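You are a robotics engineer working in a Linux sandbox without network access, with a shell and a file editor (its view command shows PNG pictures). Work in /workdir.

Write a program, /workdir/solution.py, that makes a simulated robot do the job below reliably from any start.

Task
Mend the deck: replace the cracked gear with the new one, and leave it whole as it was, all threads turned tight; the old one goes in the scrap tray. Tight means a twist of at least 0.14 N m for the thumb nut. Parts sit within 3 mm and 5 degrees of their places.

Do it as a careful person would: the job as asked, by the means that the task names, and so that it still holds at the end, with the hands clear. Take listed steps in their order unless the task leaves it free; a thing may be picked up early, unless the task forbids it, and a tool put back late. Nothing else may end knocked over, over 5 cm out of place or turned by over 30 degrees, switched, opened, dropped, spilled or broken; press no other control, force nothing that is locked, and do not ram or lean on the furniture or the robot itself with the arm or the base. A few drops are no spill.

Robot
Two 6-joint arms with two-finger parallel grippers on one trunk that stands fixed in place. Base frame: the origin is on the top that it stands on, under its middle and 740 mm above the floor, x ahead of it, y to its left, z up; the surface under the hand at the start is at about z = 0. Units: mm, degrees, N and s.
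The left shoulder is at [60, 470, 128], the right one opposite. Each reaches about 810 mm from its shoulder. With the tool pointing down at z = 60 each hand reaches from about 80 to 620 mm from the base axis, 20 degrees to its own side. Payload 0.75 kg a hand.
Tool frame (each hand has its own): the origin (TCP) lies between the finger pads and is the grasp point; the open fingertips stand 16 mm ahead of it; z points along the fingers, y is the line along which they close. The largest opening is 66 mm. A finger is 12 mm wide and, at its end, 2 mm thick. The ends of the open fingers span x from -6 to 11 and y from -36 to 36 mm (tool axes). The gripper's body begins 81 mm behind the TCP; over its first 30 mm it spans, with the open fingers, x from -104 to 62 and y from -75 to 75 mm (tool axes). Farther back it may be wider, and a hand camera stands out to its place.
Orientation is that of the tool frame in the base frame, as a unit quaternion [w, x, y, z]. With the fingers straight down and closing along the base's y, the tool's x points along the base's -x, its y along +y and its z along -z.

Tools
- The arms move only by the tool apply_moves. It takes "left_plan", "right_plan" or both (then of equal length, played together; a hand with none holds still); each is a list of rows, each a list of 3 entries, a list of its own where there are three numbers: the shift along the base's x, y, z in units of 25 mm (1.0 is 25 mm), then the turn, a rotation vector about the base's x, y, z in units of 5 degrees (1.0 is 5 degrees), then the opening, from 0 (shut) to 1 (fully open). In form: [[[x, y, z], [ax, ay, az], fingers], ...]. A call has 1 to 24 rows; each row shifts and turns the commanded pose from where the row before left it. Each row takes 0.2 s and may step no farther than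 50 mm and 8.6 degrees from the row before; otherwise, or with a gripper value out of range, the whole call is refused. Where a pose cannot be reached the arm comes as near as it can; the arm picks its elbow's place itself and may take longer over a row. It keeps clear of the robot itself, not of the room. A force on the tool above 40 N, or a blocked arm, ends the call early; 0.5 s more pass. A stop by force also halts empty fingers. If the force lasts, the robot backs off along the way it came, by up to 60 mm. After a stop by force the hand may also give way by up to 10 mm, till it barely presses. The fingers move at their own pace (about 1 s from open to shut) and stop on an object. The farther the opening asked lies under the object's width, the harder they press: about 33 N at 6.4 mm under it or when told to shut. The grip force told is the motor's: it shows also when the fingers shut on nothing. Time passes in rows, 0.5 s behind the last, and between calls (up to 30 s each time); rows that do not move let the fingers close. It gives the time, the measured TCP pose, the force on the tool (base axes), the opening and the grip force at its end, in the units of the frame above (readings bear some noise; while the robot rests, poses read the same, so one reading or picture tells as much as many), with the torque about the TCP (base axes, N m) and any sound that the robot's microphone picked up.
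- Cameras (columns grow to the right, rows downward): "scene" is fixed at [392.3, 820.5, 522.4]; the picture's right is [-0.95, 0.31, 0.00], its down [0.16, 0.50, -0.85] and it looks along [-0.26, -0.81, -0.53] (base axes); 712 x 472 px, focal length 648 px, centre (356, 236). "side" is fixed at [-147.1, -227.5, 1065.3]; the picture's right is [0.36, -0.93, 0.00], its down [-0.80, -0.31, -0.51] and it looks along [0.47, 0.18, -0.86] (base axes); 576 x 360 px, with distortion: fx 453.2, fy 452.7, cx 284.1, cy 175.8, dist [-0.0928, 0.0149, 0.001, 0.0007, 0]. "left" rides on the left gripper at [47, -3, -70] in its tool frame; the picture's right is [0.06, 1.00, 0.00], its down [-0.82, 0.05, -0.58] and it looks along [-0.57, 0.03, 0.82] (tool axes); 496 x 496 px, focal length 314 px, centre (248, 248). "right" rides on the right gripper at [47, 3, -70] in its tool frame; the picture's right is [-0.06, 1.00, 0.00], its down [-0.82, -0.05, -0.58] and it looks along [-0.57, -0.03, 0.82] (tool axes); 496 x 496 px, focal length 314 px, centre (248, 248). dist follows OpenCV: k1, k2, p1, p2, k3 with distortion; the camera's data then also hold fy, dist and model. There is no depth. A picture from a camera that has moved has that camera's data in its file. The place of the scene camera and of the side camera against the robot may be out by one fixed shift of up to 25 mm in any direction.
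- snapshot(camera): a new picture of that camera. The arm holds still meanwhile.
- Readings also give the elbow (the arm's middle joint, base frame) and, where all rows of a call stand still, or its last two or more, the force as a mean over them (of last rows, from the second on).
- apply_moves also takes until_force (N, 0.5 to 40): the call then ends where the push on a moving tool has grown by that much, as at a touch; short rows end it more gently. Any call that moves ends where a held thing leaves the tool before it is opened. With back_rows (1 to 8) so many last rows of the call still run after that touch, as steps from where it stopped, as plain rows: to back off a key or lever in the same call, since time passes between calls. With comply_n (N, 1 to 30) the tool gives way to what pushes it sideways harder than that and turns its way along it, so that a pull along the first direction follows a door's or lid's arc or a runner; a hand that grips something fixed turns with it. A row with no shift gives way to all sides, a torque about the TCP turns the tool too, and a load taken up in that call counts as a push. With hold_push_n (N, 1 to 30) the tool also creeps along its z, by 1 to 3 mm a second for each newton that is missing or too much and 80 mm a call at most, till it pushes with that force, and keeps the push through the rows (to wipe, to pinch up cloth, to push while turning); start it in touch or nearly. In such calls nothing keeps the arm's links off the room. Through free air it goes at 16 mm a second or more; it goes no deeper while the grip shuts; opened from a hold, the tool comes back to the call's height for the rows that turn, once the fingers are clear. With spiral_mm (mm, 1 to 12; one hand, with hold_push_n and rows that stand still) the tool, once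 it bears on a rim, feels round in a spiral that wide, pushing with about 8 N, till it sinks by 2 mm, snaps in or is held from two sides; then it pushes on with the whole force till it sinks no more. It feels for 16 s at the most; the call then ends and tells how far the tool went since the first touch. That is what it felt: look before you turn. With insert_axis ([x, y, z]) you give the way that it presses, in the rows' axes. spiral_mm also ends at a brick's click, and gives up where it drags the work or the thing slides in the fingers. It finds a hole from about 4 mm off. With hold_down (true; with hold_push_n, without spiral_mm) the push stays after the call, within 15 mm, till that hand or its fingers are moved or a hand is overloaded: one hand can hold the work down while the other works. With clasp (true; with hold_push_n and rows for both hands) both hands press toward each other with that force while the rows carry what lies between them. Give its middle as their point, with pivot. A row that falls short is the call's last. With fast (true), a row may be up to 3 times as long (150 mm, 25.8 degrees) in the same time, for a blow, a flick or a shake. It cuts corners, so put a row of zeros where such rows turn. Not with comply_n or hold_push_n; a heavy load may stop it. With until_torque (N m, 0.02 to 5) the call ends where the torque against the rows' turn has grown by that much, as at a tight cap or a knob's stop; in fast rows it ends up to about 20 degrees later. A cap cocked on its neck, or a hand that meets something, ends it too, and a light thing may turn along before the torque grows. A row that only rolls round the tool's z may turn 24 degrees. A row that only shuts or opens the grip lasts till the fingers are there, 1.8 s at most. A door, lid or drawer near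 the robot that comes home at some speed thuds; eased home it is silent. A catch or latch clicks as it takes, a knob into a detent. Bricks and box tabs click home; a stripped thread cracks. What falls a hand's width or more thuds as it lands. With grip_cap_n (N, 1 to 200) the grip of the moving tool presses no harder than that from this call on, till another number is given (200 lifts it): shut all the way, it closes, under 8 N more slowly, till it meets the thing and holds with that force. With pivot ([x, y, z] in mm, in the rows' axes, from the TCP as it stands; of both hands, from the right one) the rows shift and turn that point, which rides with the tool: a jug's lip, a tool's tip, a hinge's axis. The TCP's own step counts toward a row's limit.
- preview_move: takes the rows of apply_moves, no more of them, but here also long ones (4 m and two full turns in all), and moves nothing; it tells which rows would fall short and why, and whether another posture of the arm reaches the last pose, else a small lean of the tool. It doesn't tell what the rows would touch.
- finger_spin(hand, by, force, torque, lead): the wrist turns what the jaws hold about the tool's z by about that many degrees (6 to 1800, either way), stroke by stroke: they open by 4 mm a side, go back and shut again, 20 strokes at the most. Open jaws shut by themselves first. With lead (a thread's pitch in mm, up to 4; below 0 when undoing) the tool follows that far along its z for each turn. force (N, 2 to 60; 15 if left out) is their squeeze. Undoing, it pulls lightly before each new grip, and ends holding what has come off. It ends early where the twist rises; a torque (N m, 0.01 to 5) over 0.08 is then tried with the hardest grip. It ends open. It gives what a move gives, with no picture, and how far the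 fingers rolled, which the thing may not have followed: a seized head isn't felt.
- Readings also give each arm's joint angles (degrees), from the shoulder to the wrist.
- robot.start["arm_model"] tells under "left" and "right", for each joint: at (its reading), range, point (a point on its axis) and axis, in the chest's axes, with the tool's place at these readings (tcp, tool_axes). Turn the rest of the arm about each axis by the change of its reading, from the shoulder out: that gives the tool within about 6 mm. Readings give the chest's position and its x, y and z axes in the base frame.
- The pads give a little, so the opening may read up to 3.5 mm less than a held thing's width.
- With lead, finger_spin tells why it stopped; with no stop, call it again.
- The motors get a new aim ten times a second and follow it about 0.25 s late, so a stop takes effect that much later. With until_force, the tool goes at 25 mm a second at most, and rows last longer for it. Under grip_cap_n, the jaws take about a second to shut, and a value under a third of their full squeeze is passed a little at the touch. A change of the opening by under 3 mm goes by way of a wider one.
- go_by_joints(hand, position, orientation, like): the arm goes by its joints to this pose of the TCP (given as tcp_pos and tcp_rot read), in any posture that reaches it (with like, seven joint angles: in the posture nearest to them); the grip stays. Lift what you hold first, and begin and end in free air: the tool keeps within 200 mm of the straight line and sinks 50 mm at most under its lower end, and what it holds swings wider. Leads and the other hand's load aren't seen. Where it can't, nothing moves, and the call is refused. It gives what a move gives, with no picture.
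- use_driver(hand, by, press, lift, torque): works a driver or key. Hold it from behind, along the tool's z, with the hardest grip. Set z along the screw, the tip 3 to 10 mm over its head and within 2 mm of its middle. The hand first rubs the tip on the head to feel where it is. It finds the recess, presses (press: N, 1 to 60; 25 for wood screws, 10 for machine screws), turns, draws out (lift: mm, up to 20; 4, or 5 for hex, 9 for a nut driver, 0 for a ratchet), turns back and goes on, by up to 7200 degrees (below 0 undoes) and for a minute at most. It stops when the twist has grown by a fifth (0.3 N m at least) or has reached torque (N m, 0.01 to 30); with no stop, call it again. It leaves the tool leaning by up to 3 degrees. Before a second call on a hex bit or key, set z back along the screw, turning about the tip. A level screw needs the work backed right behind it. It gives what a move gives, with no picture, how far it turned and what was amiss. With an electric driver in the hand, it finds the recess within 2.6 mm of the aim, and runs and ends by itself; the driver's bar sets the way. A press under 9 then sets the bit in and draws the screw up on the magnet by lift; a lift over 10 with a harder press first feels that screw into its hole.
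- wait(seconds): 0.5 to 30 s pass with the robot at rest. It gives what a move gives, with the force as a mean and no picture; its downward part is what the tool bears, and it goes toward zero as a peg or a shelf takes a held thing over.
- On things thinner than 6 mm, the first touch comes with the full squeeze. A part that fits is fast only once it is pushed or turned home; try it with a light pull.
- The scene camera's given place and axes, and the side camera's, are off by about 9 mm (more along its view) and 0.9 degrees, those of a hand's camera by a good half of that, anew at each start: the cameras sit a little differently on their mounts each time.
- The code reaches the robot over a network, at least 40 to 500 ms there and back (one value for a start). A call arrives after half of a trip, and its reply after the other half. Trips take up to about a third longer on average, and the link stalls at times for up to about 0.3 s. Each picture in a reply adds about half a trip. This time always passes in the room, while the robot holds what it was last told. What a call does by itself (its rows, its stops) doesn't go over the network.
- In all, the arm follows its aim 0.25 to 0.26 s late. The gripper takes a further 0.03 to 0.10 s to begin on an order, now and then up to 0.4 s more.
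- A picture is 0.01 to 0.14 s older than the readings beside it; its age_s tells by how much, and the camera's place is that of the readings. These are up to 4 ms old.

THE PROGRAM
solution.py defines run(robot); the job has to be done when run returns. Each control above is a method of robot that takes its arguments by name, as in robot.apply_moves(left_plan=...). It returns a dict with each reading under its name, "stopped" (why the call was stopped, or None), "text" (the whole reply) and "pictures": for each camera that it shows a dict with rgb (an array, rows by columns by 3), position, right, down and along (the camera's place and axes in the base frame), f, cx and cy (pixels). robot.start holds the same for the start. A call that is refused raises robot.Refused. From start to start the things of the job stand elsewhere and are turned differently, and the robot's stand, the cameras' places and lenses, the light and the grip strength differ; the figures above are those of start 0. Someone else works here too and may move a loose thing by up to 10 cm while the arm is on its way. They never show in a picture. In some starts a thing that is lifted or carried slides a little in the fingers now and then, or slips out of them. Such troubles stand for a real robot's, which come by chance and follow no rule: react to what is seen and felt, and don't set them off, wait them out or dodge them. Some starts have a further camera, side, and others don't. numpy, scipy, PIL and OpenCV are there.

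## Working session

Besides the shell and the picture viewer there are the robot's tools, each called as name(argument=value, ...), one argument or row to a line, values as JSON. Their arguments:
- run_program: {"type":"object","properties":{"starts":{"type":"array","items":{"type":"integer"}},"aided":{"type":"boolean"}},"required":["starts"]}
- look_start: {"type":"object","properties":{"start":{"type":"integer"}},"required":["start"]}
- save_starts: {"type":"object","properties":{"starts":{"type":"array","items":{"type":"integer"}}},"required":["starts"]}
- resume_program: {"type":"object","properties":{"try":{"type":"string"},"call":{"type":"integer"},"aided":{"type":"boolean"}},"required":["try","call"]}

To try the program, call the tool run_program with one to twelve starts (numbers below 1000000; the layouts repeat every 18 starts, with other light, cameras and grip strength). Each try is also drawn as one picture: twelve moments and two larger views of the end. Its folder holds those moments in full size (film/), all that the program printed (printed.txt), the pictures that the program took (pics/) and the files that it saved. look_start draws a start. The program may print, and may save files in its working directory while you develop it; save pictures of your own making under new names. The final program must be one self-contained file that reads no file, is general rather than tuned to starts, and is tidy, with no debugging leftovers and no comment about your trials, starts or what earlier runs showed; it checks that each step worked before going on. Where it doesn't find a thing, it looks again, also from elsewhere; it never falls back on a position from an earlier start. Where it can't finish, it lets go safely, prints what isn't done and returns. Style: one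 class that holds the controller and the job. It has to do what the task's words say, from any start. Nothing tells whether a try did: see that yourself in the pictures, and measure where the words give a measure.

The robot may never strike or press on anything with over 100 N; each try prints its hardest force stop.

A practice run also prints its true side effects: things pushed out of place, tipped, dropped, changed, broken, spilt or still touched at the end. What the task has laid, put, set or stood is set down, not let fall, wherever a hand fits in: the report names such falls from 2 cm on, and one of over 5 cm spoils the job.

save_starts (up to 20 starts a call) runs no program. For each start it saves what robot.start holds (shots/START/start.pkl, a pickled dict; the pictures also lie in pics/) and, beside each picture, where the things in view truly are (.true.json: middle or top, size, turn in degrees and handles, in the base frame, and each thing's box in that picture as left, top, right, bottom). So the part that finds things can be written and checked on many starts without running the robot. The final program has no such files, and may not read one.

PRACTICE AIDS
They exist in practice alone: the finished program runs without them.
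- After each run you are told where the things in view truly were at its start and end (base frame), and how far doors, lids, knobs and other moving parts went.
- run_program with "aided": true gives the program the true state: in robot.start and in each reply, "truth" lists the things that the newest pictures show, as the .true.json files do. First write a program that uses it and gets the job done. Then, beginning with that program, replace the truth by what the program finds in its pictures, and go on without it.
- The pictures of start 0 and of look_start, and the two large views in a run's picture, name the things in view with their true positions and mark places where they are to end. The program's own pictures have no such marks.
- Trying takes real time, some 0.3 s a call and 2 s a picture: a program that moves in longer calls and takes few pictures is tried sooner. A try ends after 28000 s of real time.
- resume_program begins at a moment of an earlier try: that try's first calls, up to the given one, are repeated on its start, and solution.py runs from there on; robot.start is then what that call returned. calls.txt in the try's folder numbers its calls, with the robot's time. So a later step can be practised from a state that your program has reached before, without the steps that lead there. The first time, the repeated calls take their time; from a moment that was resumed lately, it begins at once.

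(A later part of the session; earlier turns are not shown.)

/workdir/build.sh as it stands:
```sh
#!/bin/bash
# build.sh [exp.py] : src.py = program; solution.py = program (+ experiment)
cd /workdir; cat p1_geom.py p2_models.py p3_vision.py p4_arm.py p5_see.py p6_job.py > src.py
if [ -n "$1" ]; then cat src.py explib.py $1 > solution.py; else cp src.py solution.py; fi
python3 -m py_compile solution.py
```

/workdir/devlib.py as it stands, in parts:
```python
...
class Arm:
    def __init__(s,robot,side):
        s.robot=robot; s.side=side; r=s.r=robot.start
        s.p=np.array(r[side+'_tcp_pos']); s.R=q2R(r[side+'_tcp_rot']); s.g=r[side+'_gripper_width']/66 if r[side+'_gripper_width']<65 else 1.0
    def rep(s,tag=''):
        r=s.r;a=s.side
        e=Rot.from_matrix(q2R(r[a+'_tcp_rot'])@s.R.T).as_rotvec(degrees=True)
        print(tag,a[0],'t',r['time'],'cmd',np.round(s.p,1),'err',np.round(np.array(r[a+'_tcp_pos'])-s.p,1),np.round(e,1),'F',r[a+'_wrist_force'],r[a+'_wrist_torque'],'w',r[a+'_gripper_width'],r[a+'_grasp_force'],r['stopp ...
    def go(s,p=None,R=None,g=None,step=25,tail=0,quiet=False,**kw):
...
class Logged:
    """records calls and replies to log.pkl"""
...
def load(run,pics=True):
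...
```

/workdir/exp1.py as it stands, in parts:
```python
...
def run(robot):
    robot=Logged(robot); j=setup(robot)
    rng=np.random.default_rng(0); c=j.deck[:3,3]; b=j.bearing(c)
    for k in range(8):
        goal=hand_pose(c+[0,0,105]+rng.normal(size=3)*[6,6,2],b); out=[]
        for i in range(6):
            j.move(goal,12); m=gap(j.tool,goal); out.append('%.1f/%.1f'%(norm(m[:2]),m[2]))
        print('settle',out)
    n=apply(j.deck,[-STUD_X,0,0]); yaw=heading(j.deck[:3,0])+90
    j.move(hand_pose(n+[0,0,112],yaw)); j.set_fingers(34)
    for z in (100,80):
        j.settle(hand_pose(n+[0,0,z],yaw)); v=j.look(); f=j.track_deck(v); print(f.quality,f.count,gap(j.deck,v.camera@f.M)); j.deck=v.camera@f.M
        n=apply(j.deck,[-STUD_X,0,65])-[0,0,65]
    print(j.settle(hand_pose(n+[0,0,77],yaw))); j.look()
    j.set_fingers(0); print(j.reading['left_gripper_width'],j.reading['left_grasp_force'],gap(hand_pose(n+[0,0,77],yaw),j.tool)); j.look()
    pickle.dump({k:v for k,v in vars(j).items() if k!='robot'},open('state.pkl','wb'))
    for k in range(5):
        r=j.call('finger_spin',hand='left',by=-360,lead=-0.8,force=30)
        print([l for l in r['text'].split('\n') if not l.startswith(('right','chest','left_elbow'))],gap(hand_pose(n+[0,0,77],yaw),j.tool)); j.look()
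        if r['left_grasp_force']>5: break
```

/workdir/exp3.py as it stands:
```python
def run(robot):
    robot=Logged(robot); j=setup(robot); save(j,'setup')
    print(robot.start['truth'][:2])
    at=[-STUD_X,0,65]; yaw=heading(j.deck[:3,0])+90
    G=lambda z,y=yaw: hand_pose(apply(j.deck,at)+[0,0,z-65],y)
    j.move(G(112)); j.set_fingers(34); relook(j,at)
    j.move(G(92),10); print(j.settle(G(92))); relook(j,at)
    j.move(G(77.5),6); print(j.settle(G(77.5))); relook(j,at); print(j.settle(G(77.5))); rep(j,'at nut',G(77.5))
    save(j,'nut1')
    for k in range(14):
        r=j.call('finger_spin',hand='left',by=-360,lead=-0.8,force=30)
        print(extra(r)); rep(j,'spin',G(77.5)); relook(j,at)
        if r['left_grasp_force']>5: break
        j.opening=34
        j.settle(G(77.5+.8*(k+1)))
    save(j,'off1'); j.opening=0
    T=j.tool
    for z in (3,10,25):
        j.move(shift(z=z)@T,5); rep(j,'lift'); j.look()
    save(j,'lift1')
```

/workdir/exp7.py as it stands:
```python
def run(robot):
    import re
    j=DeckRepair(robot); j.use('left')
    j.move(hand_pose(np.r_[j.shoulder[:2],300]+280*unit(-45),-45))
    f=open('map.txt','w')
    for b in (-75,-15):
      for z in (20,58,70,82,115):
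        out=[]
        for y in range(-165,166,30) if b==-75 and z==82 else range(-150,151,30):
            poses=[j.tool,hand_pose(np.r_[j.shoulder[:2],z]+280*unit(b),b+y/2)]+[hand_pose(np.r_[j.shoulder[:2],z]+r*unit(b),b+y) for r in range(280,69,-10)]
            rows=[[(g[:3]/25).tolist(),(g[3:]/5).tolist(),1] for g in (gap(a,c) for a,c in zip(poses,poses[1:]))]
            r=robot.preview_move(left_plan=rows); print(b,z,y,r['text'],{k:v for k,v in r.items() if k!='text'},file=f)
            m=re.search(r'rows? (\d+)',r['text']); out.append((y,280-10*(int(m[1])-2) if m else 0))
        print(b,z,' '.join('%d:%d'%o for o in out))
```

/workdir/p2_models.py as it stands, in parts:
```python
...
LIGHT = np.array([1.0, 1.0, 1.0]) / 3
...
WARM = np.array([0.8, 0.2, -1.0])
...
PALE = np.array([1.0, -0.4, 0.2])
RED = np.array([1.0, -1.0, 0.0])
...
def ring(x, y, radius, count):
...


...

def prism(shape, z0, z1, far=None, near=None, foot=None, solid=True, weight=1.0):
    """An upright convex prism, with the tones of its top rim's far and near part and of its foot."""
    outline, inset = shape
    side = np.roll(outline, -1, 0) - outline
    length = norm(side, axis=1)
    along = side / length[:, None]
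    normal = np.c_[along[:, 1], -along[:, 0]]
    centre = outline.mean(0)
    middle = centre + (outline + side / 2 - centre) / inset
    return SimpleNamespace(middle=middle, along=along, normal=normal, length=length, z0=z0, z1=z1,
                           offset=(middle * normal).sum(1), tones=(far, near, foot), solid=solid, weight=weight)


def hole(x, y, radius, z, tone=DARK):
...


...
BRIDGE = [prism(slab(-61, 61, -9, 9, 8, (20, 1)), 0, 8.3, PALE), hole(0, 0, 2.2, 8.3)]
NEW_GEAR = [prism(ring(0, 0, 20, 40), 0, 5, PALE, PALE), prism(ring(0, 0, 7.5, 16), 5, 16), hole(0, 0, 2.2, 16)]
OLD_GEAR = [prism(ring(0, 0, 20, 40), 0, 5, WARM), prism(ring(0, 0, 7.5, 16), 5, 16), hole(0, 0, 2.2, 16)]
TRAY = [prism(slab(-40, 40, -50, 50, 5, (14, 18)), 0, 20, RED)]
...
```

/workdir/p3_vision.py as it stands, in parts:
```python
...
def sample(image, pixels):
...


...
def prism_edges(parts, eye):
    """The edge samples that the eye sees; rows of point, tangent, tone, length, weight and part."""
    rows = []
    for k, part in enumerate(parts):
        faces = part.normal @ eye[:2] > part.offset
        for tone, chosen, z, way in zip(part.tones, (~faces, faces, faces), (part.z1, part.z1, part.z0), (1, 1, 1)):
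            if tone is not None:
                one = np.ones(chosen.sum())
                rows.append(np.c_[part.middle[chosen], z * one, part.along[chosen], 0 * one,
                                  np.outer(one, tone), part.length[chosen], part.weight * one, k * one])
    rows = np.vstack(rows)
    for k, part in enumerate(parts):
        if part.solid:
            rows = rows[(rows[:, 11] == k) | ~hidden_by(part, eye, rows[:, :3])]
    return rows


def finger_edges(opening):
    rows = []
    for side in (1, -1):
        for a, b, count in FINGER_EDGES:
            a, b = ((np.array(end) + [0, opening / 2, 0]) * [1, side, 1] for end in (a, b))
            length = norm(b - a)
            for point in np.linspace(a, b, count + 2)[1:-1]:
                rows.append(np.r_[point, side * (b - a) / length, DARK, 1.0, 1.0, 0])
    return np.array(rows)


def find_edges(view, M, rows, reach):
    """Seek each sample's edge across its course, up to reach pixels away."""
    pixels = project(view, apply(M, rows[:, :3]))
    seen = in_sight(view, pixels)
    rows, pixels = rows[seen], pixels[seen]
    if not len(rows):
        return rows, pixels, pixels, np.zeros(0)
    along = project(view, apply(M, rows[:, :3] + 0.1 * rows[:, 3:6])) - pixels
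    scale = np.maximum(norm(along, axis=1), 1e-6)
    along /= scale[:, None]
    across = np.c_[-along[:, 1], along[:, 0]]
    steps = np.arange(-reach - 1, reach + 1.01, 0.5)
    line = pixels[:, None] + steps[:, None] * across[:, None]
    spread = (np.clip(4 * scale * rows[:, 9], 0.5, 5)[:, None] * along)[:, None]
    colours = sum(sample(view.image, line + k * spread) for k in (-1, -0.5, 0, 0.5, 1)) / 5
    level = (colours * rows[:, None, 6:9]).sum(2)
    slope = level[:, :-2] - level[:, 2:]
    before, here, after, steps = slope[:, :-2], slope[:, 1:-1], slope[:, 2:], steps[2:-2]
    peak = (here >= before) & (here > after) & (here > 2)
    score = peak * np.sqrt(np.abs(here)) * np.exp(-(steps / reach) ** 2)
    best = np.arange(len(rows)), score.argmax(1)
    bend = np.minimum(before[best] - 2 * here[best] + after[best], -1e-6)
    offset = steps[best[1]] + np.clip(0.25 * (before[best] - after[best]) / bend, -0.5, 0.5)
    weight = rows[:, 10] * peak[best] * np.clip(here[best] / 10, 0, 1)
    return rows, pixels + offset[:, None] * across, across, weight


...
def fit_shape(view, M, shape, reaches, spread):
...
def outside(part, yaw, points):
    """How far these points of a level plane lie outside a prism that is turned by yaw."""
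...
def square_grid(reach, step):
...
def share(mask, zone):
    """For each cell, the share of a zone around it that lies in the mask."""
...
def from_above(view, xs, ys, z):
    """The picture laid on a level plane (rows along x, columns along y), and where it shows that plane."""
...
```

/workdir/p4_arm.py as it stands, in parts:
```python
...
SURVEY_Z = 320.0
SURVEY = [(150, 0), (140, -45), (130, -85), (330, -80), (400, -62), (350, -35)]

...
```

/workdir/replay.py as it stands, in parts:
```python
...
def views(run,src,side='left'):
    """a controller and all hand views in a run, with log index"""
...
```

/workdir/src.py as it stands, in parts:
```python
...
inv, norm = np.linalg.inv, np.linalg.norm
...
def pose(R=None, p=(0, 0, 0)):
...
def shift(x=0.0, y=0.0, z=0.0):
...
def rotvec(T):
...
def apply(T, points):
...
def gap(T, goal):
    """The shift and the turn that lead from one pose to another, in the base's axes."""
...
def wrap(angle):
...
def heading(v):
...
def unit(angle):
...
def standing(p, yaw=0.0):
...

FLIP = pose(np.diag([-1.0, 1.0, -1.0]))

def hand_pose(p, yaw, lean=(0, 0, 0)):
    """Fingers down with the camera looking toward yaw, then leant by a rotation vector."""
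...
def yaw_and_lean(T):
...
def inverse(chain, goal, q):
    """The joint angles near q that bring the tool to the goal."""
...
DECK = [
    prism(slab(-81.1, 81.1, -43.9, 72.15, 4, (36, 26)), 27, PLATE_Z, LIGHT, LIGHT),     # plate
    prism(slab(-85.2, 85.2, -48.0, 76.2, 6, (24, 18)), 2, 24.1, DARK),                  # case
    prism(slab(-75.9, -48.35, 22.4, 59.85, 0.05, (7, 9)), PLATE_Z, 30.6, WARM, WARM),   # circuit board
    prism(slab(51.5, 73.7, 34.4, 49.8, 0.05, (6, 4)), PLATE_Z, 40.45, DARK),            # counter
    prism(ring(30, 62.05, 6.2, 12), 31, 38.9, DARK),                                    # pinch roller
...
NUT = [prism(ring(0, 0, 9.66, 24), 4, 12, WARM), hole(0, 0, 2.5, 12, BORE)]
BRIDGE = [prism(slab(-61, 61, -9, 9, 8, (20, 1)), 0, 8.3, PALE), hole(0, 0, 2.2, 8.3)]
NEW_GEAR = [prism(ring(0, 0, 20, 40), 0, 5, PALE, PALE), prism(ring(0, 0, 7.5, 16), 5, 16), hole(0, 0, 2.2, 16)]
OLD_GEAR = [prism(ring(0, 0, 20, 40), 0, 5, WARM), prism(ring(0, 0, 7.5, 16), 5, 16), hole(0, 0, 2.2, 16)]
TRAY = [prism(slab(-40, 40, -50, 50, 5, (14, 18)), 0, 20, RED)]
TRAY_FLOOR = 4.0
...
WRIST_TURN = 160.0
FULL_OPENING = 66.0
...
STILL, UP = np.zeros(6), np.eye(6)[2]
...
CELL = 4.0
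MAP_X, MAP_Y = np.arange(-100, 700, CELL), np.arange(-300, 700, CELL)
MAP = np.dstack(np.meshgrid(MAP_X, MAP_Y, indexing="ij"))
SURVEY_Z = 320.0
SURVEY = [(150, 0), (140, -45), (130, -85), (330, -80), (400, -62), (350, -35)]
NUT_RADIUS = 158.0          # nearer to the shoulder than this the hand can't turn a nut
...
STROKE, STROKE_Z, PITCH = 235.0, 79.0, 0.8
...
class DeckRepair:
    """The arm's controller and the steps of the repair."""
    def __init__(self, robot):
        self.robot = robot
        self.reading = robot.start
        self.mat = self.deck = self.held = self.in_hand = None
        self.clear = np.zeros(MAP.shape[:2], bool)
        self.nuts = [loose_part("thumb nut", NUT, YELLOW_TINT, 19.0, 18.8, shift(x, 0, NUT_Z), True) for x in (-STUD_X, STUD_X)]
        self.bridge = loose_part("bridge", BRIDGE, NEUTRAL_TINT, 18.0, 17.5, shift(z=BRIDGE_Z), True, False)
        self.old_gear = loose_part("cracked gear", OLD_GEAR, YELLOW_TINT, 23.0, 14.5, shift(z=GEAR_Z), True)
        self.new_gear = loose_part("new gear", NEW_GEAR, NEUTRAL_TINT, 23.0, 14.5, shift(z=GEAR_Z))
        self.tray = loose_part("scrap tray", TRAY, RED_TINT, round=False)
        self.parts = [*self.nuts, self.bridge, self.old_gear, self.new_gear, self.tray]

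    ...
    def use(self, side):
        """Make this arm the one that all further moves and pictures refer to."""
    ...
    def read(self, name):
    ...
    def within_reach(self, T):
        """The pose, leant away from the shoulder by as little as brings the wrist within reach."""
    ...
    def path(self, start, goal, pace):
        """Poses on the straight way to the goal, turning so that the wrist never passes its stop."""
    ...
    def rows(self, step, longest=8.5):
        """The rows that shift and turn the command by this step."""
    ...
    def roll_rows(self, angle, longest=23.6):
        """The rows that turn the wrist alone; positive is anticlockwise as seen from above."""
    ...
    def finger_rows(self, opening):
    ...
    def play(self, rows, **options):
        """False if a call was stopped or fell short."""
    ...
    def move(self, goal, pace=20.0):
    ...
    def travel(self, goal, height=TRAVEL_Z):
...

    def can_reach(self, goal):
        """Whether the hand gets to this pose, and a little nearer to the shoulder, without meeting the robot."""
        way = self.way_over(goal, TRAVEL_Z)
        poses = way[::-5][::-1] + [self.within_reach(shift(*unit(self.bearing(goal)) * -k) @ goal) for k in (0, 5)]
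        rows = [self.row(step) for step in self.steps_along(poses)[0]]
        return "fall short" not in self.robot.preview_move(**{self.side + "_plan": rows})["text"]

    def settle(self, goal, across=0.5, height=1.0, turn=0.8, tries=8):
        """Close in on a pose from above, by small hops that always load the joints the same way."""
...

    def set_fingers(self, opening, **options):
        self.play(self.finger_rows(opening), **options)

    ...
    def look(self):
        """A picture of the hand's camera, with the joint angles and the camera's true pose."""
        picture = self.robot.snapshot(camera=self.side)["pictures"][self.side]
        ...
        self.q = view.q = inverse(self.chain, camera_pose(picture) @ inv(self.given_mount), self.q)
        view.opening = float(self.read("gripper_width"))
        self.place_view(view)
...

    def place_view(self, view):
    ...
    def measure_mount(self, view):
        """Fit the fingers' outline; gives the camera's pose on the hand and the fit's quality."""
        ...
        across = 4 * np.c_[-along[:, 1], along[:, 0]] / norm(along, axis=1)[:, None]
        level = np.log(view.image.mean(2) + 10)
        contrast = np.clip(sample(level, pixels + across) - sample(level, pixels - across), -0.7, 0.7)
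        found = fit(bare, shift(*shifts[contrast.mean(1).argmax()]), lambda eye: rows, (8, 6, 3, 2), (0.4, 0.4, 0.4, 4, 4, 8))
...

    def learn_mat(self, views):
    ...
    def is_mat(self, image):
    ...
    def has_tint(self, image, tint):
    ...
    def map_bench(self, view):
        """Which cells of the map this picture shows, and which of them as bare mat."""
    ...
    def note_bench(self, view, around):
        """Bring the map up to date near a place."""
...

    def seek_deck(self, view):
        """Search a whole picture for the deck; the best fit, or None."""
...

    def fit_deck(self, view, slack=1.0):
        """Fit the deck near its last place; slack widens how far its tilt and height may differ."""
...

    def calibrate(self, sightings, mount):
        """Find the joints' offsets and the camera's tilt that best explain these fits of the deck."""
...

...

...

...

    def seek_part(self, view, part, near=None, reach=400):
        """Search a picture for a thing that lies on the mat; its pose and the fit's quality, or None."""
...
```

```bash
cd /workdir && python3 - <<'E'
s=open('p2_models.py').read()
s=s.replace('''def prism(shape, z0, z1, far=None, near=None, foot=None, solid=True, weight=1.0):
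    """An upright convex prism, with the tones of its top rim's far and near part and of its foot."""''','''def prism(shape, z0, z1, far=None, near=None, foot=None, solid=True, weight=1.0, teeth=0.0):
    """An upright convex prism, with the tones of its top rim's far and near part and of its foot."""''')
s=s.replace('''tones=(far, near, foot), solid=solid, weight=weight)''','''tones=(far, near, foot), solid=solid, weight=weight,
                           teeth=teeth)''')
s=s.replace("0, 5, PALE, PALE)","0, 5, LIGHT, LIGHT, teeth=2.3)").replace("40), 0, 5, WARM)","40), 0, 5, WARM, teeth=2.3)")
open('p2_models.py','w').write(s)
s=open('p3_vision.py').read()
s=s.replace('rows of point, tangent, tone, length, weight and part','rows of point, tangent, tone, length, weight, part and depth of teeth')
s=s.replace('''for tone, chosen, z, way in zip(part.tones, (~faces, faces, faces), (part.z1, part.z1, part.z0), (1, 1, 1)):''','''for tone, chosen, z in zip(part.tones, (~faces, faces, faces), (part.z1, part.z1, part.z0)):''')
s=s.replace("part.weight * one, k * one])","part.weight * one, k * one, part.teeth * one])")
s=s.replace("DARK, 1.0, 1.0, 0])","DARK, 1.0, 1.0, 0, 0])")
a=s.index("    steps = np.arange(-reach - 1, reach + 1.01, 0.5)"); b=s.index("    peak = (here >= before)")
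s=s[:a]+'''    steps = np.arange(-reach - 0.5, reach + 0.51, 0.5)
    line = pixels[:, None] + steps[:, None] * across[:, None]
    spread = (np.clip(4 * scale * rows[:, 9], 0.5, 5)[:, None] * along)[:, None]
    width = (np.maximum(5 * scale * rows[:, 12], 0.5)[:, None] * across)[:, None]
    change = sum(sample(view.image, line + k * spread - width) - sample(view.image, line + k * spread + width)
                 for k in (-1, -0.5, 0, 0.5, 1)) / 5
    slope = (change * rows[:, None, 6:9]).sum(2)
    before, here, after, steps = slope[:, :-2], slope[:, 1:-1], slope[:, 2:], steps[1:-1]
'''+s[b:]
open('p3_vision.py','w').write(s)
E
./build.sh; cat > an18.py <<'E'
import src,pickle,time; from src import *; from replay import *
D=[]
for s in (2,3,6,8,9,11,12,13,15,16):
    R,j,V=views(f'014_start{s}',src)
    vars(j).update(pickle.load(open(f'runs/014_start{s}/state_setup.pkl','rb')))
    for v in V: j.place_view(v)
    D.append((s,j.mat,V[-5:-1],max(j.seek_part(V[-4],j.new_gear,V[-4].camera,100),key=lambda f:f.score).pose))
pickle.dump(D,open('/tmp/gearviews.pkl','wb'))
E
python3 an18.py; cat > an19.py <<'E'
import src,pickle,time; from src import *; from devlib import *
D=pickle.load(open('/tmp/gearviews.pkl','rb'))
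for tone,R0,top,hz in ((LIGHT,20,5,16),(PALE,20,5,16),(RED,20,5,16)):
  shape=[prism(ring(0,0,R0,40),0,top,tone,tone,teeth=2.3),prism(ring(0,0,7.5,16),top,hz),hole(0,0,2.2,hz)]
  A=[]
  for s,mat,V,P in D:
    P=standing([*P[:2,3],0]); out=[]
    for v in V:
        f=fit_shape(v,inv(v.camera)@P,shape,(8,5,3,2,2),(.1,.1,1,4,4,5)); b=fit_shape(v,f.M,shape[2:],(3,2),(.01,.01,.01,2,2,.01)); o=fit_shape(v,f.M,shape[:1],(3,2),(.01,.01,.01,2,2,5)); o2=fit_shape(v,f.M,shape[:1],(3,2),(.01,.01,.01,2,2,.01))
        d=(v.camera@b.M)[:3,3]-(v.camera@o2.M)[:3,3]; fw=v.camera[:3,2]*[1,1,0]; fw/=norm(fw)
        out.append(np.r_[(v.camera@f.M)[:3,3],f.quality,(v.camera@o.M)[2,3],d@fw])
    out=np.array(out); A.append(out-np.r_[out[:,:2].mean(0),0,0,0,0])
  A=np.array(A); print('mean z per view',A[:,:,2].mean(0),'sd within start',(A[:,:,2]-A[:,:,2].mean(1,keepdims=True)).std(0),'xy sd',A[:,:,:2].std(),'q',A[:,:,3].min(),'outline z',A[:,:,4].mean(0),'bore-outline',A[:,:,5].mean(0),A[:,:,5].std(0)); print(A[:,:,2].mean(1))
E
python3 an19.py
```

```text
mean z per view [-1.16 -1.32 -1.16 -1.2 ] sd within start [0.28 0.14 0.18 0.21] xy sd 0.21931802243128115 q 1.0 outline z [-1.14 -1.31 -1.16 -1.2 ] bore-outline [0.02 0.04 0.07 0.08] [0.2  0.06 0.04 0.02]
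[-0.78 -1.82 -0.6  -0.1  -3.23 -1.79 -2.29 -0.91 -1.38  0.8 ]
mean z per view [-0.48 -0.92 -0.87 -0.95] sd within start [0.34 0.16 0.2  0.23] xy sd 0.21213352689412082 q 0.9807692307692307 outline z [-0.45 -0.91 -0.86 -0.95] bore-outline [0.03 0.03 0.07 0.07] [0.21 0.06 0.04 0.02]
[-0.37 -1.35 -0.13  0.3  -3.   -1.39 -1.83 -0.64 -0.85  1.2 ]
mean z per view [5.36 3.35 2.49 2.44] sd within start [0.49 0.36 0.31 0.4 ] xy sd 0.3737885995904617 q 0.7115384615384616 outline z [5.48 3.4  2.5  2.47] bore-outline [-0.14  0.    0.2   0.17] [0.18 0.14 0.12 0.12]
[4.05 3.25 4.67 4.46 0.67 2.66 3.21 2.56 3.24 5.36]
```

```bash
cd /workdir && python3 - <<'E'
s=open('p5_see.py').read()
a=s.index("    def seek_part(")
s=s[:a]+'''    def seek_part(self, view, part, near=None, reach=380):
        """Search a picture for a thing that lies on the mat; its pose and how well it matches, or None."""
        body = part.shape[0]
        size = norm(body.middle, axis=1).max()
        cell = float(np.clip(size / 10, 1.5 if reach < 200 else 2.0, 2.5 if part is self.bridge else 4.0))
        xs, ys = ((view.camera if near is None else near)[k, 3] + np.arange(-reach, reach, cell) for k in (0, 1))
        image, seen = from_above(view, xs, ys, body.z1)
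        seen &= np.hypot(xs[:, None] - view.camera[0, 3], ys - view.camera[1, 3]) < 1.4 * view.camera[2, 3]
        like, mat = seen & self.has_tint(image, part.tint), seen & self.is_mat(image)
        grid, guesses, best = square_grid(size + 12, cell), [], None
        for yaw in (0,) if part.round else range(0, 180, 6):
            out = outside(body, yaw, grid)
            around = (out > 3) & (out < 11)
            score = share(like, out < -1) * share(mat, around) * (1 - share(like, around))
            for _ in range(3 if part.round else 1):
                i, j = np.unravel_index(score.argmax(), score.shape)
                guesses.append((score[i, j], standing([xs[i], ys[j], 0], yaw)))
                score[np.hypot(xs[:, None] - xs[i], ys - ys[j]) < 20] = 0
        for score, guess in sorted(guesses, key=lambda guess: -guess[0])[:3]:
            found = fit_shape(view, inv(view.camera) @ guess, part.shape, (8, 5, 3, 2), (0.2, 0.2, 5, 4, 4, 2))
            found.pose, found.match = view.camera @ found.M, score * found.quality
            if score > 0.4 and found.quality > 0.7 and not self.is_other(part, found.pose) and (not best or found.match > best.match):
                best = found
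        return best

    def is_other(self, part, T):
        """Whether a like thing is known to lie at this place."""
        return any(other is not part and other.shape is part.shape and other.pose is not None and not other.fitted
                   and norm(other.pose[:2, 3] - T[:2, 3]) < 15 for other in self.parts)

    def locate(self, view, part, guess, spread):
        """Fit a thing near a guess; its pose, or None."""
        for reaches in ((4, 3, 2, 2), (10, 6, 4, 3, 2), (20, 14, 8, 5, 3, 2)):
            found = fit_shape(view, inv(view.camera) @ guess, part.shape, reaches, spread)
            if found.quality > 0.7 and found.count > 8:
                return view.camera @ found.M
        return None

    def track_deck(self, view):
        """The deck's pose in this picture, which also becomes its known place; None if it isn't there."""
        found = self.fit_deck(view)
        if found.quality < 0.6 or found.count < 25:
            return None
        self.deck = level(view.camera @ found.M, 0)
        return view.camera @ found.M

    def see_held(self, view):
        """Measure how the held part sits in the fingers. False if it isn't seen there."""
        bare = SimpleNamespace(**{**vars(view), "hidden": view.fingers})
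        tool = view.camera @ inv(self.mount)
        found = self.locate(bare, self.held, tool @ self.in_hand, (0.5, 0.5, 1, 2, 2, 1))
        if found is not None:
            self.in_hand = inv(tool) @ found
        return found is not None

'''
open('p5_see.py','w').write(s)
s=open('p1_geom.py').read()
s=s.replace('''FLIP = pose(''','''def yaw_of(T):
    return heading(T[:3, 0])


def level(T, z=None):
    """The pose without its tilt, and at height z if that is given."""
    return standing([*T[:2, 3], T[2, 3] if z is None else z], yaw_of(T))


FLIP = pose(''')
open('p1_geom.py','w').write(s)
s=open('p5_see.py').read()
s=s.replace("level = np.log(view.image.mean(2) + 10)","light = np.log(view.image.mean(2) + 10)").replace("sample(level, pixels + across) - sample(level, pixels - across)","sample(light, pixels + across) - sample(light, pixels - across)")
open('p5_see.py','w').write(s)
E
cat > p6_job.py <<'E'
    # ------------------------------------------------------------ finding things

    def survey(self):
        """Pictures of the bench from above."""
        views, self.opening = [], FULL_OPENING if not self.held else self.opening
        for radius, bearing in SURVEY:
            self.travel(hand_pose(self.shoulder + radius * unit(bearing), bearing), SURVEY_Z)
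            views.append(self.look())
        return views

    def best_sighting(self, views, part):
        found = [found for found in (self.seek_part(view, part) for view in views) if found]
        return max(found, key=lambda found: found.match).pose if found else None

    def prepare(self):
        """Clear the right arm away, find the things and calibrate the left arm on the deck."""
        self.use("right")
        if self.tool[1, 3] > -300:
            self.move(hand_pose([270, -440, 300], 0), 40)
        self.use("left")
        views = self.survey()
        self.mount, quality = max((self.measure_mount(view) for view in views[:3]), key=lambda found: found[1])
        if quality < 0.75:
            raise RuntimeError("the camera doesn't show the fingers")
        mount = self.mount
        for view in views:
            self.place_view(view)
        self.learn_mat(views)
        sightings = [(view, found) for view, found in ((view, self.seek_deck(view)) for view in views[1:5]) if found]
        if not sightings:
            raise RuntimeError("the deck wasn't found")
        sightings = [max(sightings, key=lambda sighting: sighting[1].count)]
        self.calibrate(sightings, mount)
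        for height, turn, lean in ((170, 0, 0), (130, 60, 0), (130, -60, 0), (135, 0, -15), (135, 0, 15)):
            yaw = self.bearing(self.deck) + turn
            self.move(hand_pose(self.deck[:3, 3] + [0, 0, height] - 25 * unit(yaw), yaw, lean * unit(yaw + 90)), 45)
            view = self.look()
            found = self.fit_deck(view, 12)
            if found.quality > 0.6:
                sightings.append((view, found))
                error = self.calibrate(sightings, mount)
        if len(sightings) < 4 or error > 2:
            raise RuntimeError("the deck wasn't seen well enough")
        for view in views:
            self.place_view(view)
            self.clear |= self.map_bench(view)[1]
        for part in (self.new_gear, self.tray):
            part.pose = self.best_sighting(views, part)
        return views

    def find(self, part):
        """Bring the hand over a loose thing and see where it lies; if it isn't there, look from higher up."""
        for _ in range(4):
            if part.pose is not None:
                self.travel(self.hand_over(part, part.pose))
                view = self.look()
                found = self.seek_part(view, part, part.pose, 150)
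                if found:
                    moved_by = norm(found.pose[:2, 3] - part.pose[:2, 3])
                    part.pose = self.nearest_turn(part, found.pose)
                    self.note_bench(view, part.pose)
                    if moved_by < 20:
                        return
                    continue
            found = self.best_sighting(self.survey(), part)
            if found is None:
                break
            part.pose = self.nearest_turn(part, found)
        raise RuntimeError(f"the {part.name} wasn't found")

    def nearest_turn(self, part, T):
        """Of the two poses that look alike, the one that is turned least from the thing's last pose."""
        flipped = part.pose is not None and abs(wrap(yaw_of(T) - yaw_of(part.pose))) > 90
        return T @ standing([0, 0, 0], 180 * flipped)

    def see_deck(self):
        """Look at the deck from where the hand is; its pose as seen from here."""
        view = self.look()
        if self.held:
            self.see_held(view)
        deck = self.track_deck(view)
        if deck is None:
            raise RuntimeError("the deck was lost from sight")
        return deck

    # ------------------------------------------------------------ choosing places

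    def tall_things(self):
        """The cells under large things other than the deck and the tray."""
        tall = ~self.clear & (norm(MAP - apply(self.deck, [0, 14, 0])[:2], axis=2) > 125)
        if self.tray.pose is not None:
            tall &= norm(MAP - self.tray.pose[:2, 3], axis=2) > 85
        return cv2.morphologyEx(tall.astype(np.uint8), cv2.MORPH_OPEN, cv2.getStructuringElement(cv2.MORPH_ELLIPSE, (17, 17))) > 0

    def hand_over(self, part, place):
        """The hand's pose for a thing on the bench, turned so that it keeps best clear of what stands around."""
        bearing, grip = self.bearing(place), place[:3, 3] + part.grip_z * UP[:3]
        if part is self.tray:
            return hand_pose(grip, bearing)
        yaws = bearing + np.arange(-150, 151, 15) if part.round else yaw_of(place) + np.array([0, 180])
        depth = clearance(~self.tall_things())
        blocked = ~self.clear & (outside(part.shape[0], yaw_of(place), MAP - place[:2, 3]) > 9)

        def cost(yaw):
            ahead, aside = (MAP - place[:2, 3]) @ unit(yaw)[:2], np.abs((MAP - place[:2, 3]) @ unit(yaw + 90)[:2])
            fingers = (ahead > -18) & (ahead < 24) & (aside < 42)
            body = (ahead > -70) & (ahead < 110) & (aside < 80)
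            turn = abs(wrap(yaw - bearing))
            return blocked[fingers].sum() + max(0, depth[body].max() - 15) + turn / 30 + 1000 * (turn > WRIST_TURN)

        for yaw in sorted(yaws, key=cost):
            if self.radius(place) > 200 or self.can_reach(hand_pose(grip, yaw)):
                return hand_pose(grip, yaw)
        raise RuntimeError(f"the {part.name} lies out of reach")

    def free_place(self, part):
        """A bare place on the mat near the deck, with room for the hand."""
        radius = norm(MAP - self.shoulder[:2], axis=2)
        room = np.minimum(clearance(self.clear) - (0 if part.round else 35), 52)
        merit = (room + np.minimum(clearance(~self.tall_things()), 110) / 3 - norm(MAP - self.deck[:2, 3], axis=2) / 25
                 - np.maximum(np.abs(radius - 350) - 130, 0))
        cell = np.unravel_index(merit.argmax(), merit.shape)
        if room[cell] < 32:
            raise RuntimeError(f"there is no room to lay the {part.name} down")
        place = shift(*MAP[cell])
        return standing(place[:3, 3], self.bearing(place))

    # ------------------------------------------------------------ handling

    def holds(self, part):
        return abs(self.read("gripper_width") - part.width) < 3

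    def grip(self, part, place):
        """Shut the fingers on a part that stands at this pose."""
        self.set_fingers(0)
        if not self.holds(part):
            raise RuntimeError(f"the fingers missed the {part.name}")
        self.held, self.in_hand = part, inv(self.tool) @ place
        self.in_hand[1, 3] = 0

    def release(self):
        part, self.held = self.held, None
        part.pose = level(self.tool @ self.in_hand)
        self.set_fingers(part.width + 10)

    def pick_up(self, part):
        """Take a part from the bench."""
        self.opening = part.width + 18
        self.find(part)
        goal = self.hand_over(part, part.pose)
        yaw = yaw_and_lean(goal)[0]
        self.travel(goal)
        for height in (25, 4):
            self.move(shift(z=height) @ goal)
            found = self.locate(self.look(), part, level(part.pose), (0.1, 0.1, 3, 4, 4, 3))
            if found is None:
                raise RuntimeError(f"the {part.name} was lost from sight")
            part.pose = level(found)
            if not part.round:
                yaw += wrap(2 * (yaw_of(found) - yaw)) / 2
            goal = hand_pose(found[:3, 3] + part.grip_z * UP[:3], yaw)
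        self.settle(goal, 0.8)
        self.grip(part, part.pose)
        self.move(shift(z=15) @ self.tool, 8)
        self.see_held(self.look())

    def take_out(self, part, yaw, lift):
        """Lift a part straight off the deck."""
        self.opening = part.width + 11
        hand = lambda deck: hand_pose(apply(deck @ part.seat, [0, 0, part.grip_z]), yaw_of(deck) + yaw)
        self.travel(hand(self.deck))
        self.move(shift(z=22) @ hand(self.see_deck()))
        self.move(shift(z=3) @ hand(self.see_deck()), 10)
        deck = self.see_deck()
        self.settle(hand(deck), 0.7)
        self.grip(part, deck @ part.seat)
        self.see_deck()
        part.fitted = False
        self.move(shift(z=lift) @ self.tool, 4)
        self.see_deck()

    def lay_down(self):
        """Put the held part on a bare place of the mat."""
        part = self.held
        for _ in range(4):
            place = self.free_place(part)
            goal = self.hand_over(part, place)
            self.travel(goal)
            self.note_bench(self.look(), place)
            if not (~self.clear & (outside(part.shape[0], yaw_of(place), MAP - place[:2, 3]) < 20)).any():
                break
        self.lower(goal, 0)
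        self.release()
        self.clear &= outside(part.shape[0], yaw_of(part.pose), MAP - part.pose[:2, 3]) > 4

    def lower(self, goal, floor):
        """Lower the held part till its lowest point is at the floor's height."""
        body = self.held.shape[0]
        feet = np.c_[body.middle, np.zeros(len(body.middle))]
        for _ in range(2):
            goal = self.within_reach(goal)
            goal = shift(z=floor - apply(goal @ self.in_hand, feet)[:, 2].min()) @ goal
        self.move(shift(z=12) @ goal)
        self.move(shift(z=-0.5) @ goal, 4)

    def scrap(self):
        """Lay the held gear in the tray."""
        self.find(self.tray)
        self.lower(self.hand_over(self.tray, self.tray.pose) @ shift(z=-30), self.tray.pose[2, 3] + TRAY_FLOOR)
        self.release()

    # ------------------------------------------------------------ the thumb nuts

    def see_nut(self, nut):
        """Where a nut sits on its stud, and how high that is over the deck's foot."""
        view = self.look()
        deck = self.track_deck(view)
        if deck is None:
            raise RuntimeError("the deck was lost from sight")
        found = self.locate(view, nut, deck @ nut.seat, (0.1, 0.1, 0.1, 1, 1, 4))
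        if found is None:
            raise RuntimeError("a nut isn't on its stud")
        nut.seat[2, 3] = (inv(deck) @ found)[2, 3]
        return deck @ nut.seat

    def over_nut(self, nut, turn):
        """Bring the open fingers round a nut, with the wrist turned by so much from its middle."""
        hand = lambda place: hand_pose([*place[:2, 3], STROKE_Z], self.bearing(place) + turn)
        self.opening = nut.width + 9
        if norm(gap(self.tool, hand(self.deck @ nut.seat))[:3]) > 5:
            self.travel(hand(self.deck @ nut.seat))
            self.move(shift(z=4) @ hand(self.see_nut(nut)), 10)
        place = self.see_nut(nut)
        self.settle(hand(place), 0.8, turn=4)
        return place

    def stroke(self, nut, angle):
        """Shut the fingers, turn the nut, open and turn back."""
        rows = self.finger_rows(0) + self.roll_rows(angle) + self.rows(STILL)
        return self.play(rows + self.finger_rows(nut.width + 9) + self.roll_rows(-angle))

    def undo(self, nut):
        """Spin a nut off its stud and lift it."""
        for strokes in (2, 3, 3, 2):
            self.over_nut(nut, -STROKE / 2)
            start = self.tool
            for _ in range(strokes):
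                if abs(self.tool[2, 3] - STROKE_Z) > 1.8 or norm(gap(self.tool, start)[:2]) > 1.5:
                    self.over_nut(nut, -STROKE / 2)
                self.stroke(nut, STROKE)
        place = self.see_nut(nut)
        yaw = self.view_yaw(place)
        self.move(hand_pose(place[:3, 3] + nut.grip_z * UP[:3], yaw), 10)
        place = self.see_nut(nut)
        self.settle(hand_pose(place[:3, 3] + nut.grip_z * UP[:3], yaw), 0.7)
        self.grip(nut, place)
        self.see_deck()
        nut.fitted = False
        self.move(shift(z=7) @ self.tool, 3)
        self.see_deck()

    def view_yaw(self, place):
        """The hand's yaw over the deck from which its camera sees the most of it."""
        bearing = self.bearing(place)
        return bearing + np.clip(wrap(yaw_of(self.deck) + 90 - bearing), -WRIST_TURN + 20, WRIST_TURN - 20)

    def slide_deck(self, way):
        """Draw the whole deck over the mat by its bridge."""
        self.opening = self.bridge.width + 11
        hand = lambda deck: hand_pose(apply(deck @ self.bridge.seat, [0, 0, self.bridge.grip_z]), yaw_of(deck))
        self.travel(hand(self.deck))
        self.move(shift(z=10) @ hand(self.see_deck()))
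        self.settle(hand(self.see_deck()), 1.0)
        self.set_fingers(0)
        start = self.tool
        self.move(shift(*way, 1) @ start, 3)
        self.set_fingers(self.bridge.width + 11)
        self.deck = level(self.tool @ inv(start) @ self.deck, 0)
        self.move(shift(z=30) @ self.tool)
        self.see_deck()
        self.clear &= outside(DECK[1], yaw_of(self.deck), MAP - self.deck[:2, 3]) > 4

    def make_room(self):
        nearest = min((self.deck @ nut.seat for nut in self.nuts), key=self.radius)
        if self.radius(nearest) < NUT_RADIUS:
            self.slide_deck(unit(self.bearing(nearest))[:2] * (NUT_RADIUS + 2 - self.radius(nearest)))
E
cat >> p3_vision.py <<'E'


def clearance(free):
    """For each cell of a map, how many mm it lies from the nearest one that isn't free."""
    return cv2.distanceTransform(np.pad(free, 1).astype(np.uint8), cv2.DIST_L2, 5)[1:-1, 1:-1] * CELL

E
sed -i 's/depth = clearance(~self.tall_things())/depth = clearance(self.tall_things())/' p6_job.py
cat > explib.py <<'E'


import sys,time,pickle,glob,functools,traceback; sys.path.insert(0,'/workdir')
from devlib import Logged
LOG=open('trace.txt','w')
def log(*a): print(*a,file=LOG,flush=True)
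def save(j,name):
    n=j.robot.count+getattr(j,'base_calls',0)
    pickle.dump({**{k:v for k,v in vars(j).items() if k!='robot'},'base_calls':n},open(f'state_{name}.pkl','wb')); log('== checkpoint',name,'call',n,'t %.0f'%j.reading['time'])
def restore(robot,run,name):
    j=DeckRepair(robot); vars(j).update(pickle.load(open(glob.glob(f'/workdir/runs/{run}*/state_{name}.pkl')[0],'rb')))
    for p in j.parts: p.shape={'thumb nut':NUT,'bridge':BRIDGE,'cracked gear':OLD_GEAR,'new gear':NEW_GEAR,'scrap tray':TRAY}[p.name]
    return j
def rep(j,tag,goal=None):
    r=j.reading; log(tag,'t%.0f'%r['time'],'tool',j.tool[:3,3],'' if goal is None else gap(goal,j.tool),'F',r['left_wrist_force'],r['left_wrist_torque'],'w',r['left_gripper_width'],r['left_grasp_force'],r['stopped'] or '')
def tr(j,*names):
    log('   truth',[(t['name'],t.get('centre'),t['yaw'],t['tilt']) for t in j.robot.last_truth if t['name'] in names])
def six(T): return np.r_[T[:3,3],rotvec(T)]
def _s(x):
    if isinstance(x,np.ndarray): return str(six(x) if x.shape==(4,4) and x[2,2]>0 else np.r_[x[:3,3],yaw_and_lean(x)[0]] if x.shape==(4,4) else x)
    if isinstance(x,SimpleNamespace): return getattr(x,'name',None) or ('q%.2f n%d'%(x.quality,x.count) if hasattr(x,'quality') else 'view')
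    if isinstance(x,(list,tuple)): return '[%d]'%len(x)
    return '%.2f'%x if isinstance(x,float) else str(x)
def _wrap(name,extra=None):
    f=getattr(DeckRepair,name)
    @functools.wraps(f)
    def g(j,*a,**k):
        c=j.robot.count; r=f(j,*a,**k)
        log('%4d t%.0f'%(j.robot.count+getattr(j,'base_calls',0),j.reading['time']),name,*map(_s,a),'->',_s(r),'' if extra is None else extra(j,a,r,j.robot.count-c)); return r
    setattr(DeckRepair,name,g)
_st=lambda j:'F%s Tz%s w%s'%(j.reading[j.side+'_wrist_force'],j.reading[j.side+'_wrist_torque'][2],j.reading[j.side+'_gripper_width'])
_wrap('settle',lambda j,a,r,n:'n%d miss %s'%(n,gap(j.tool,a[0])))
_wrap('follow',lambda j,a,r,n:'to %s miss %s %s'%(_s(a[0][-1]),gap(j.tool,a[0][-1]),_st(j)))
_wrap('fit_deck',lambda j,a,r,n:gap(j.deck@shift(z=60),a[0].camera@r.M@shift(z=60)))
_wrap('see_held',lambda j,a,r,n:six(FLIP@j.in_hand))
_wrap('stroke',lambda j,a,r,n:str(j.tool[:3,3])+_st(j))
_wrap('set_fingers',lambda j,a,r,n:str(j.tool[:3,3])+_st(j)+' g%s'%j.reading['left_grasp_force'])
for _n in ('locate','seek_part','seek_deck','calibrate','free_place','hand_over','can_reach'): _wrap(_n)
_call=DeckRepair.call
def call(j,control,**k):
    r=_call(j,control,**k)
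    x=[l for l in r['text'].split('\n') if not l.startswith(('right','chest','left_','time','left joints','truth'))]
    if r['stopped'] or x: log('   !!',r['stopped'],x)
    return r
DeckRepair.call=call
E
cat > exp8.py <<'E'
def run(robot):
    robot=Logged(robot); j=DeckRepair(robot)
    try:
        j.prepare(); save(j,'setup'); j.make_room()
        for n,nut in enumerate(j.nuts):
            j.undo(nut); save(j,f'off{n}'); j.lay_down(); save(j,f'nut{n}')
        j.take_out(j.bridge,0,24); save(j,'bridgeoff'); j.lay_down(); j.travel(j.tool); j.look(); save(j,'bridge')
        j.take_out(j.old_gear,j.view_yaw(j.deck)-yaw_of(j.deck),32); save(j,'gearoff'); j.scrap(); j.travel(j.tool); j.look(); save(j,'scrap')
        j.opening=66
        for y,z in ((0,112),(90,112),(90,85),(0,85),(-60,95)):
            j.move(hand_pose(j.deck[:3,3]+[0,0,z],yaw_of(j.deck)+y)) if z<112 else j.travel(hand_pose(j.deck[:3,3]+[0,0,z],yaw_of(j.deck)+y)); j.see_deck()
        j.pick_up(j.new_gear); save(j,'newgear')
    except RuntimeError as e: print('FAILED',e); save(j,'fail')
E
./build.sh exp8.py && cat > an20.py <<'E'
import src,pickle,time; from src import *; from replay import *
R,j,V=views('014_start3',src)
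q=j.q
for r,b in SURVEY:
    q=inverse(j.chain,hand_pose(j.shoulder*[1,1,0]+r*unit(b)+[0,0,SURVEY_Z],b),q); print(r,b,q)
cov=np.zeros(MAP.shape[:2]); v=V[0]
for r,b in SURVEY:
    v.camera=hand_pose(j.shoulder*[1,1,0]+r*unit(b)+[0,0,SURVEY_Z],b)@j.mount
    s=from_above(v,MAP_X,MAP_Y,0)[1]&(norm(MAP-v.camera[:2,3],axis=2)<min(380,1.4*v.camera[2,3])); cov+=s
im=cv2.resize(cv2.applyColorMap((cov*60).clip(0,255).astype(np.uint8),cv2.COLORMAP_VIRIDIS),None,fx=4,fy=4,interpolation=0)
for s in range(18):
    for t in pickle.load(open(f'shots/{s}/start.pkl','rb')).get('truth',[]) or __import__('json').load(open(__import__('glob').glob(f'shots/{s}/pics/*scene.true.json')[0])):
        c={'gear':(255,255,255),'tape deck':(0,0,0),'scrap tray':(0,0,255)}.get(t['name'])
        p=t.get('centre') or t.get('top')
        if c: cv2.circle(im,(int(p[1]+300),int(p[0]+100)),6,c,-1)
cv2.imwrite('/tmp/m.png',im)
E
python3 an20.py
```

```text
150 0 [  0.01 -35.85 103.58  -0.   112.33  -0.03]
140 -45 [ 45.01 -37.58 104.48  -0.   113.15  -0.03]
130 -85 [ 85.01 -39.3  105.33  -0.   114.03  -0.03]
330 -80 [ 80.    -3.02  75.76  -0.   107.32  -0.04]
400 -62 [ 62.    12.17  56.1   -0.   111.78  -0.04]
350 -35 [ 35.     1.02  70.95  -0.   108.08  -0.04]Traceback (most recent call last):
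  File "/workdir/an20.py", line 13, in <module>
    c={'gear':(255,255,255),'tape deck':(0,0,0),'scrap tray':(0,0,255)}.get(t['name'])
                                                                            ~^^^^^^^^
TypeError: string indices must be integers, not 'str'
```

View /tmp/m.png

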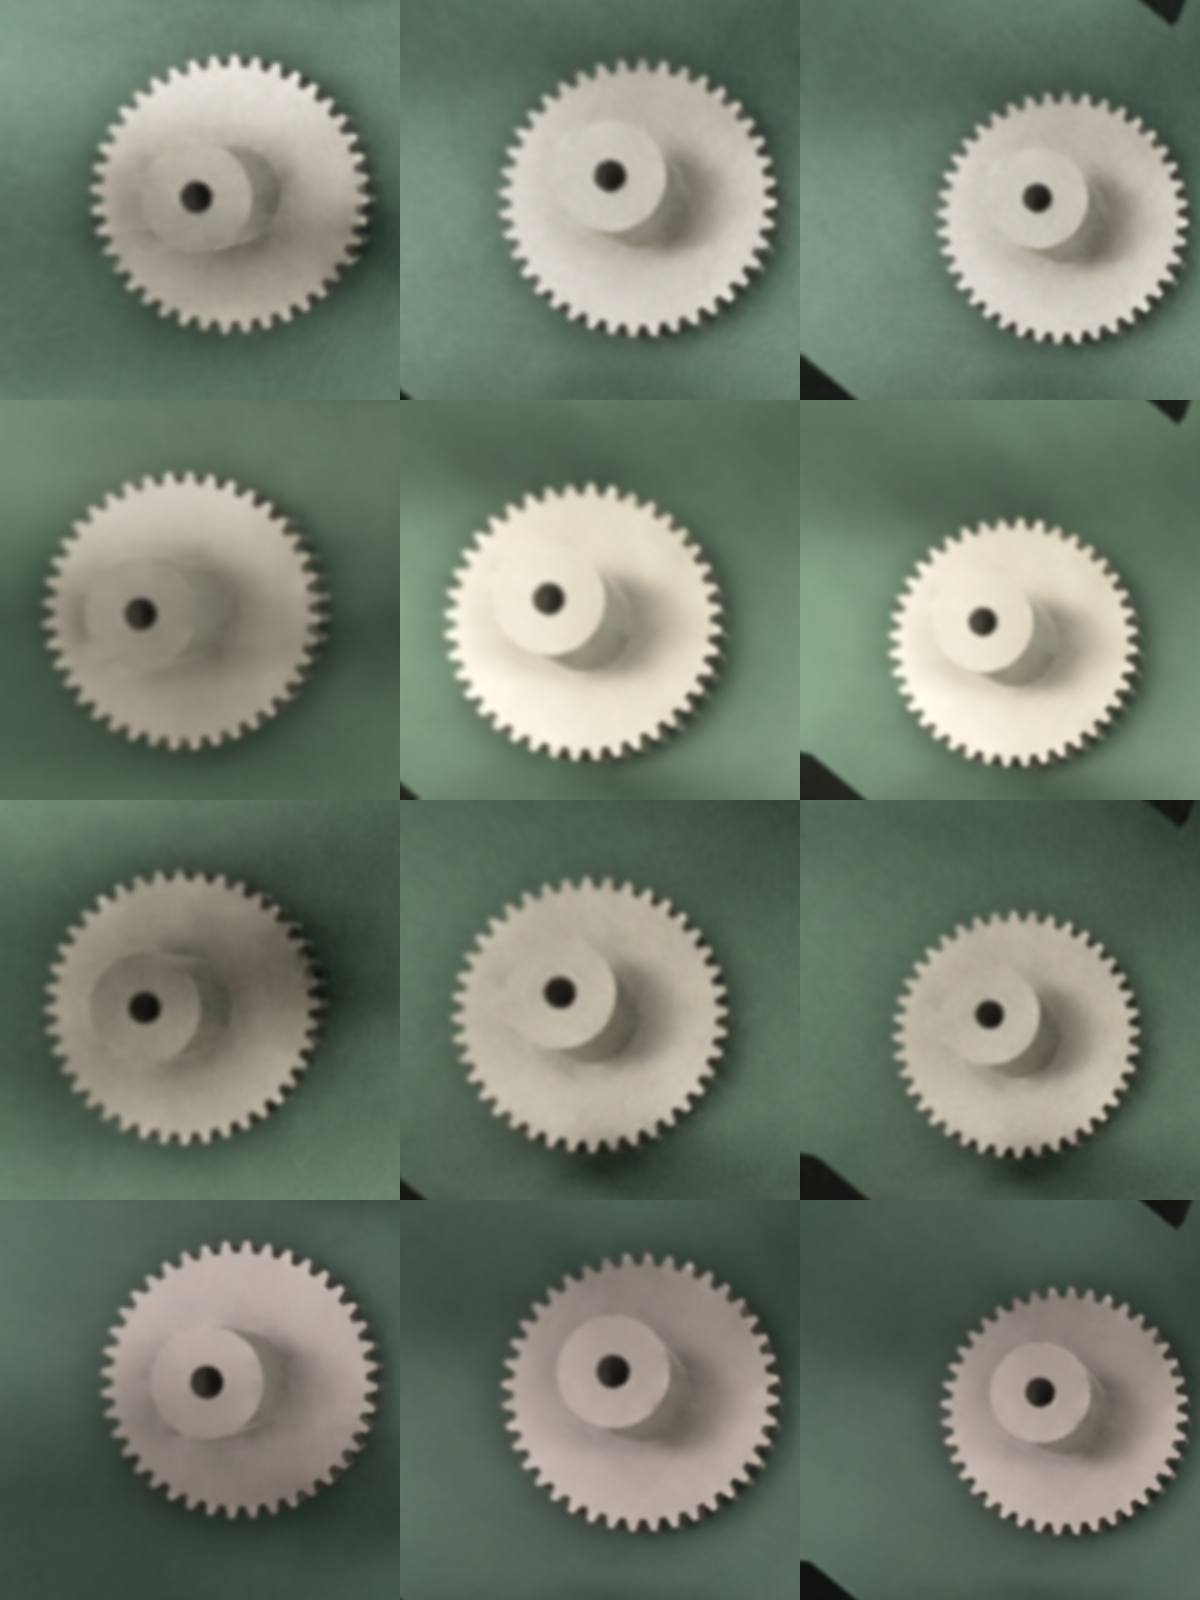

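```bash
cd /workdir && python3 - <<'E'
s=open('an20.py').read()
a=s.index('for s in range(18)')
s=s[:a]+'''import re
for l in open('summ.txt'):
    m=re.match(r"\\s+\\('([a-z ]+)', \\(([-\\d.]+), ([-\\d.]+)",l)
    c=m and {'gear':(255,255,255),'tape deck':(0,0,0),'scrap tray':(0,0,255)}.get(m[1])
    if c: cv2.circle(im,(int(float(m[3])+300),int(float(m[2])+100)),6,c,-1)
cv2.imwrite('/tmp/m.png',cv2.resize(im,None,fx=.7,fy=.7))
'''
open('an20.py','w').write(s)
E
python3 an20.py >/dev/null
```

```text
(no output)
```

View /tmp/m.png

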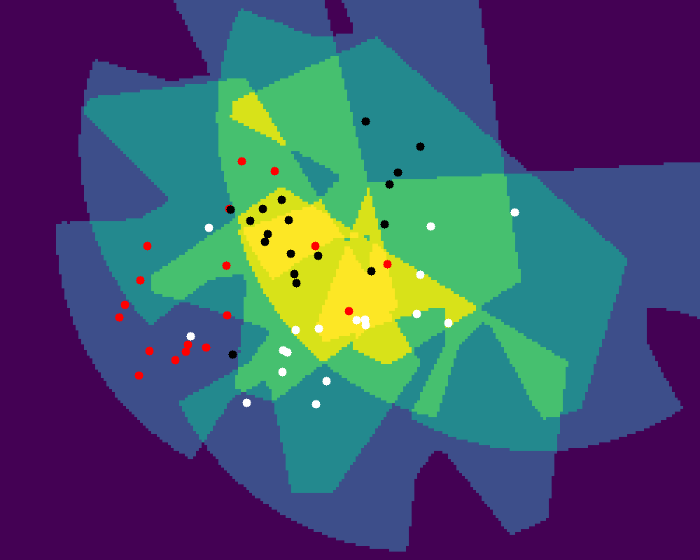

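```bash
cd /workdir && sed -i 's/(330, -80), (400, -62), (350, -35)/(330, -80), (440, -58), (340, -40)/' p4_arm.py && sed -i 's/for view in views\[1:5\])/for view in views[1:])/' p6_job.py && ./build.sh exp8.py
```

```text
(no output)
```

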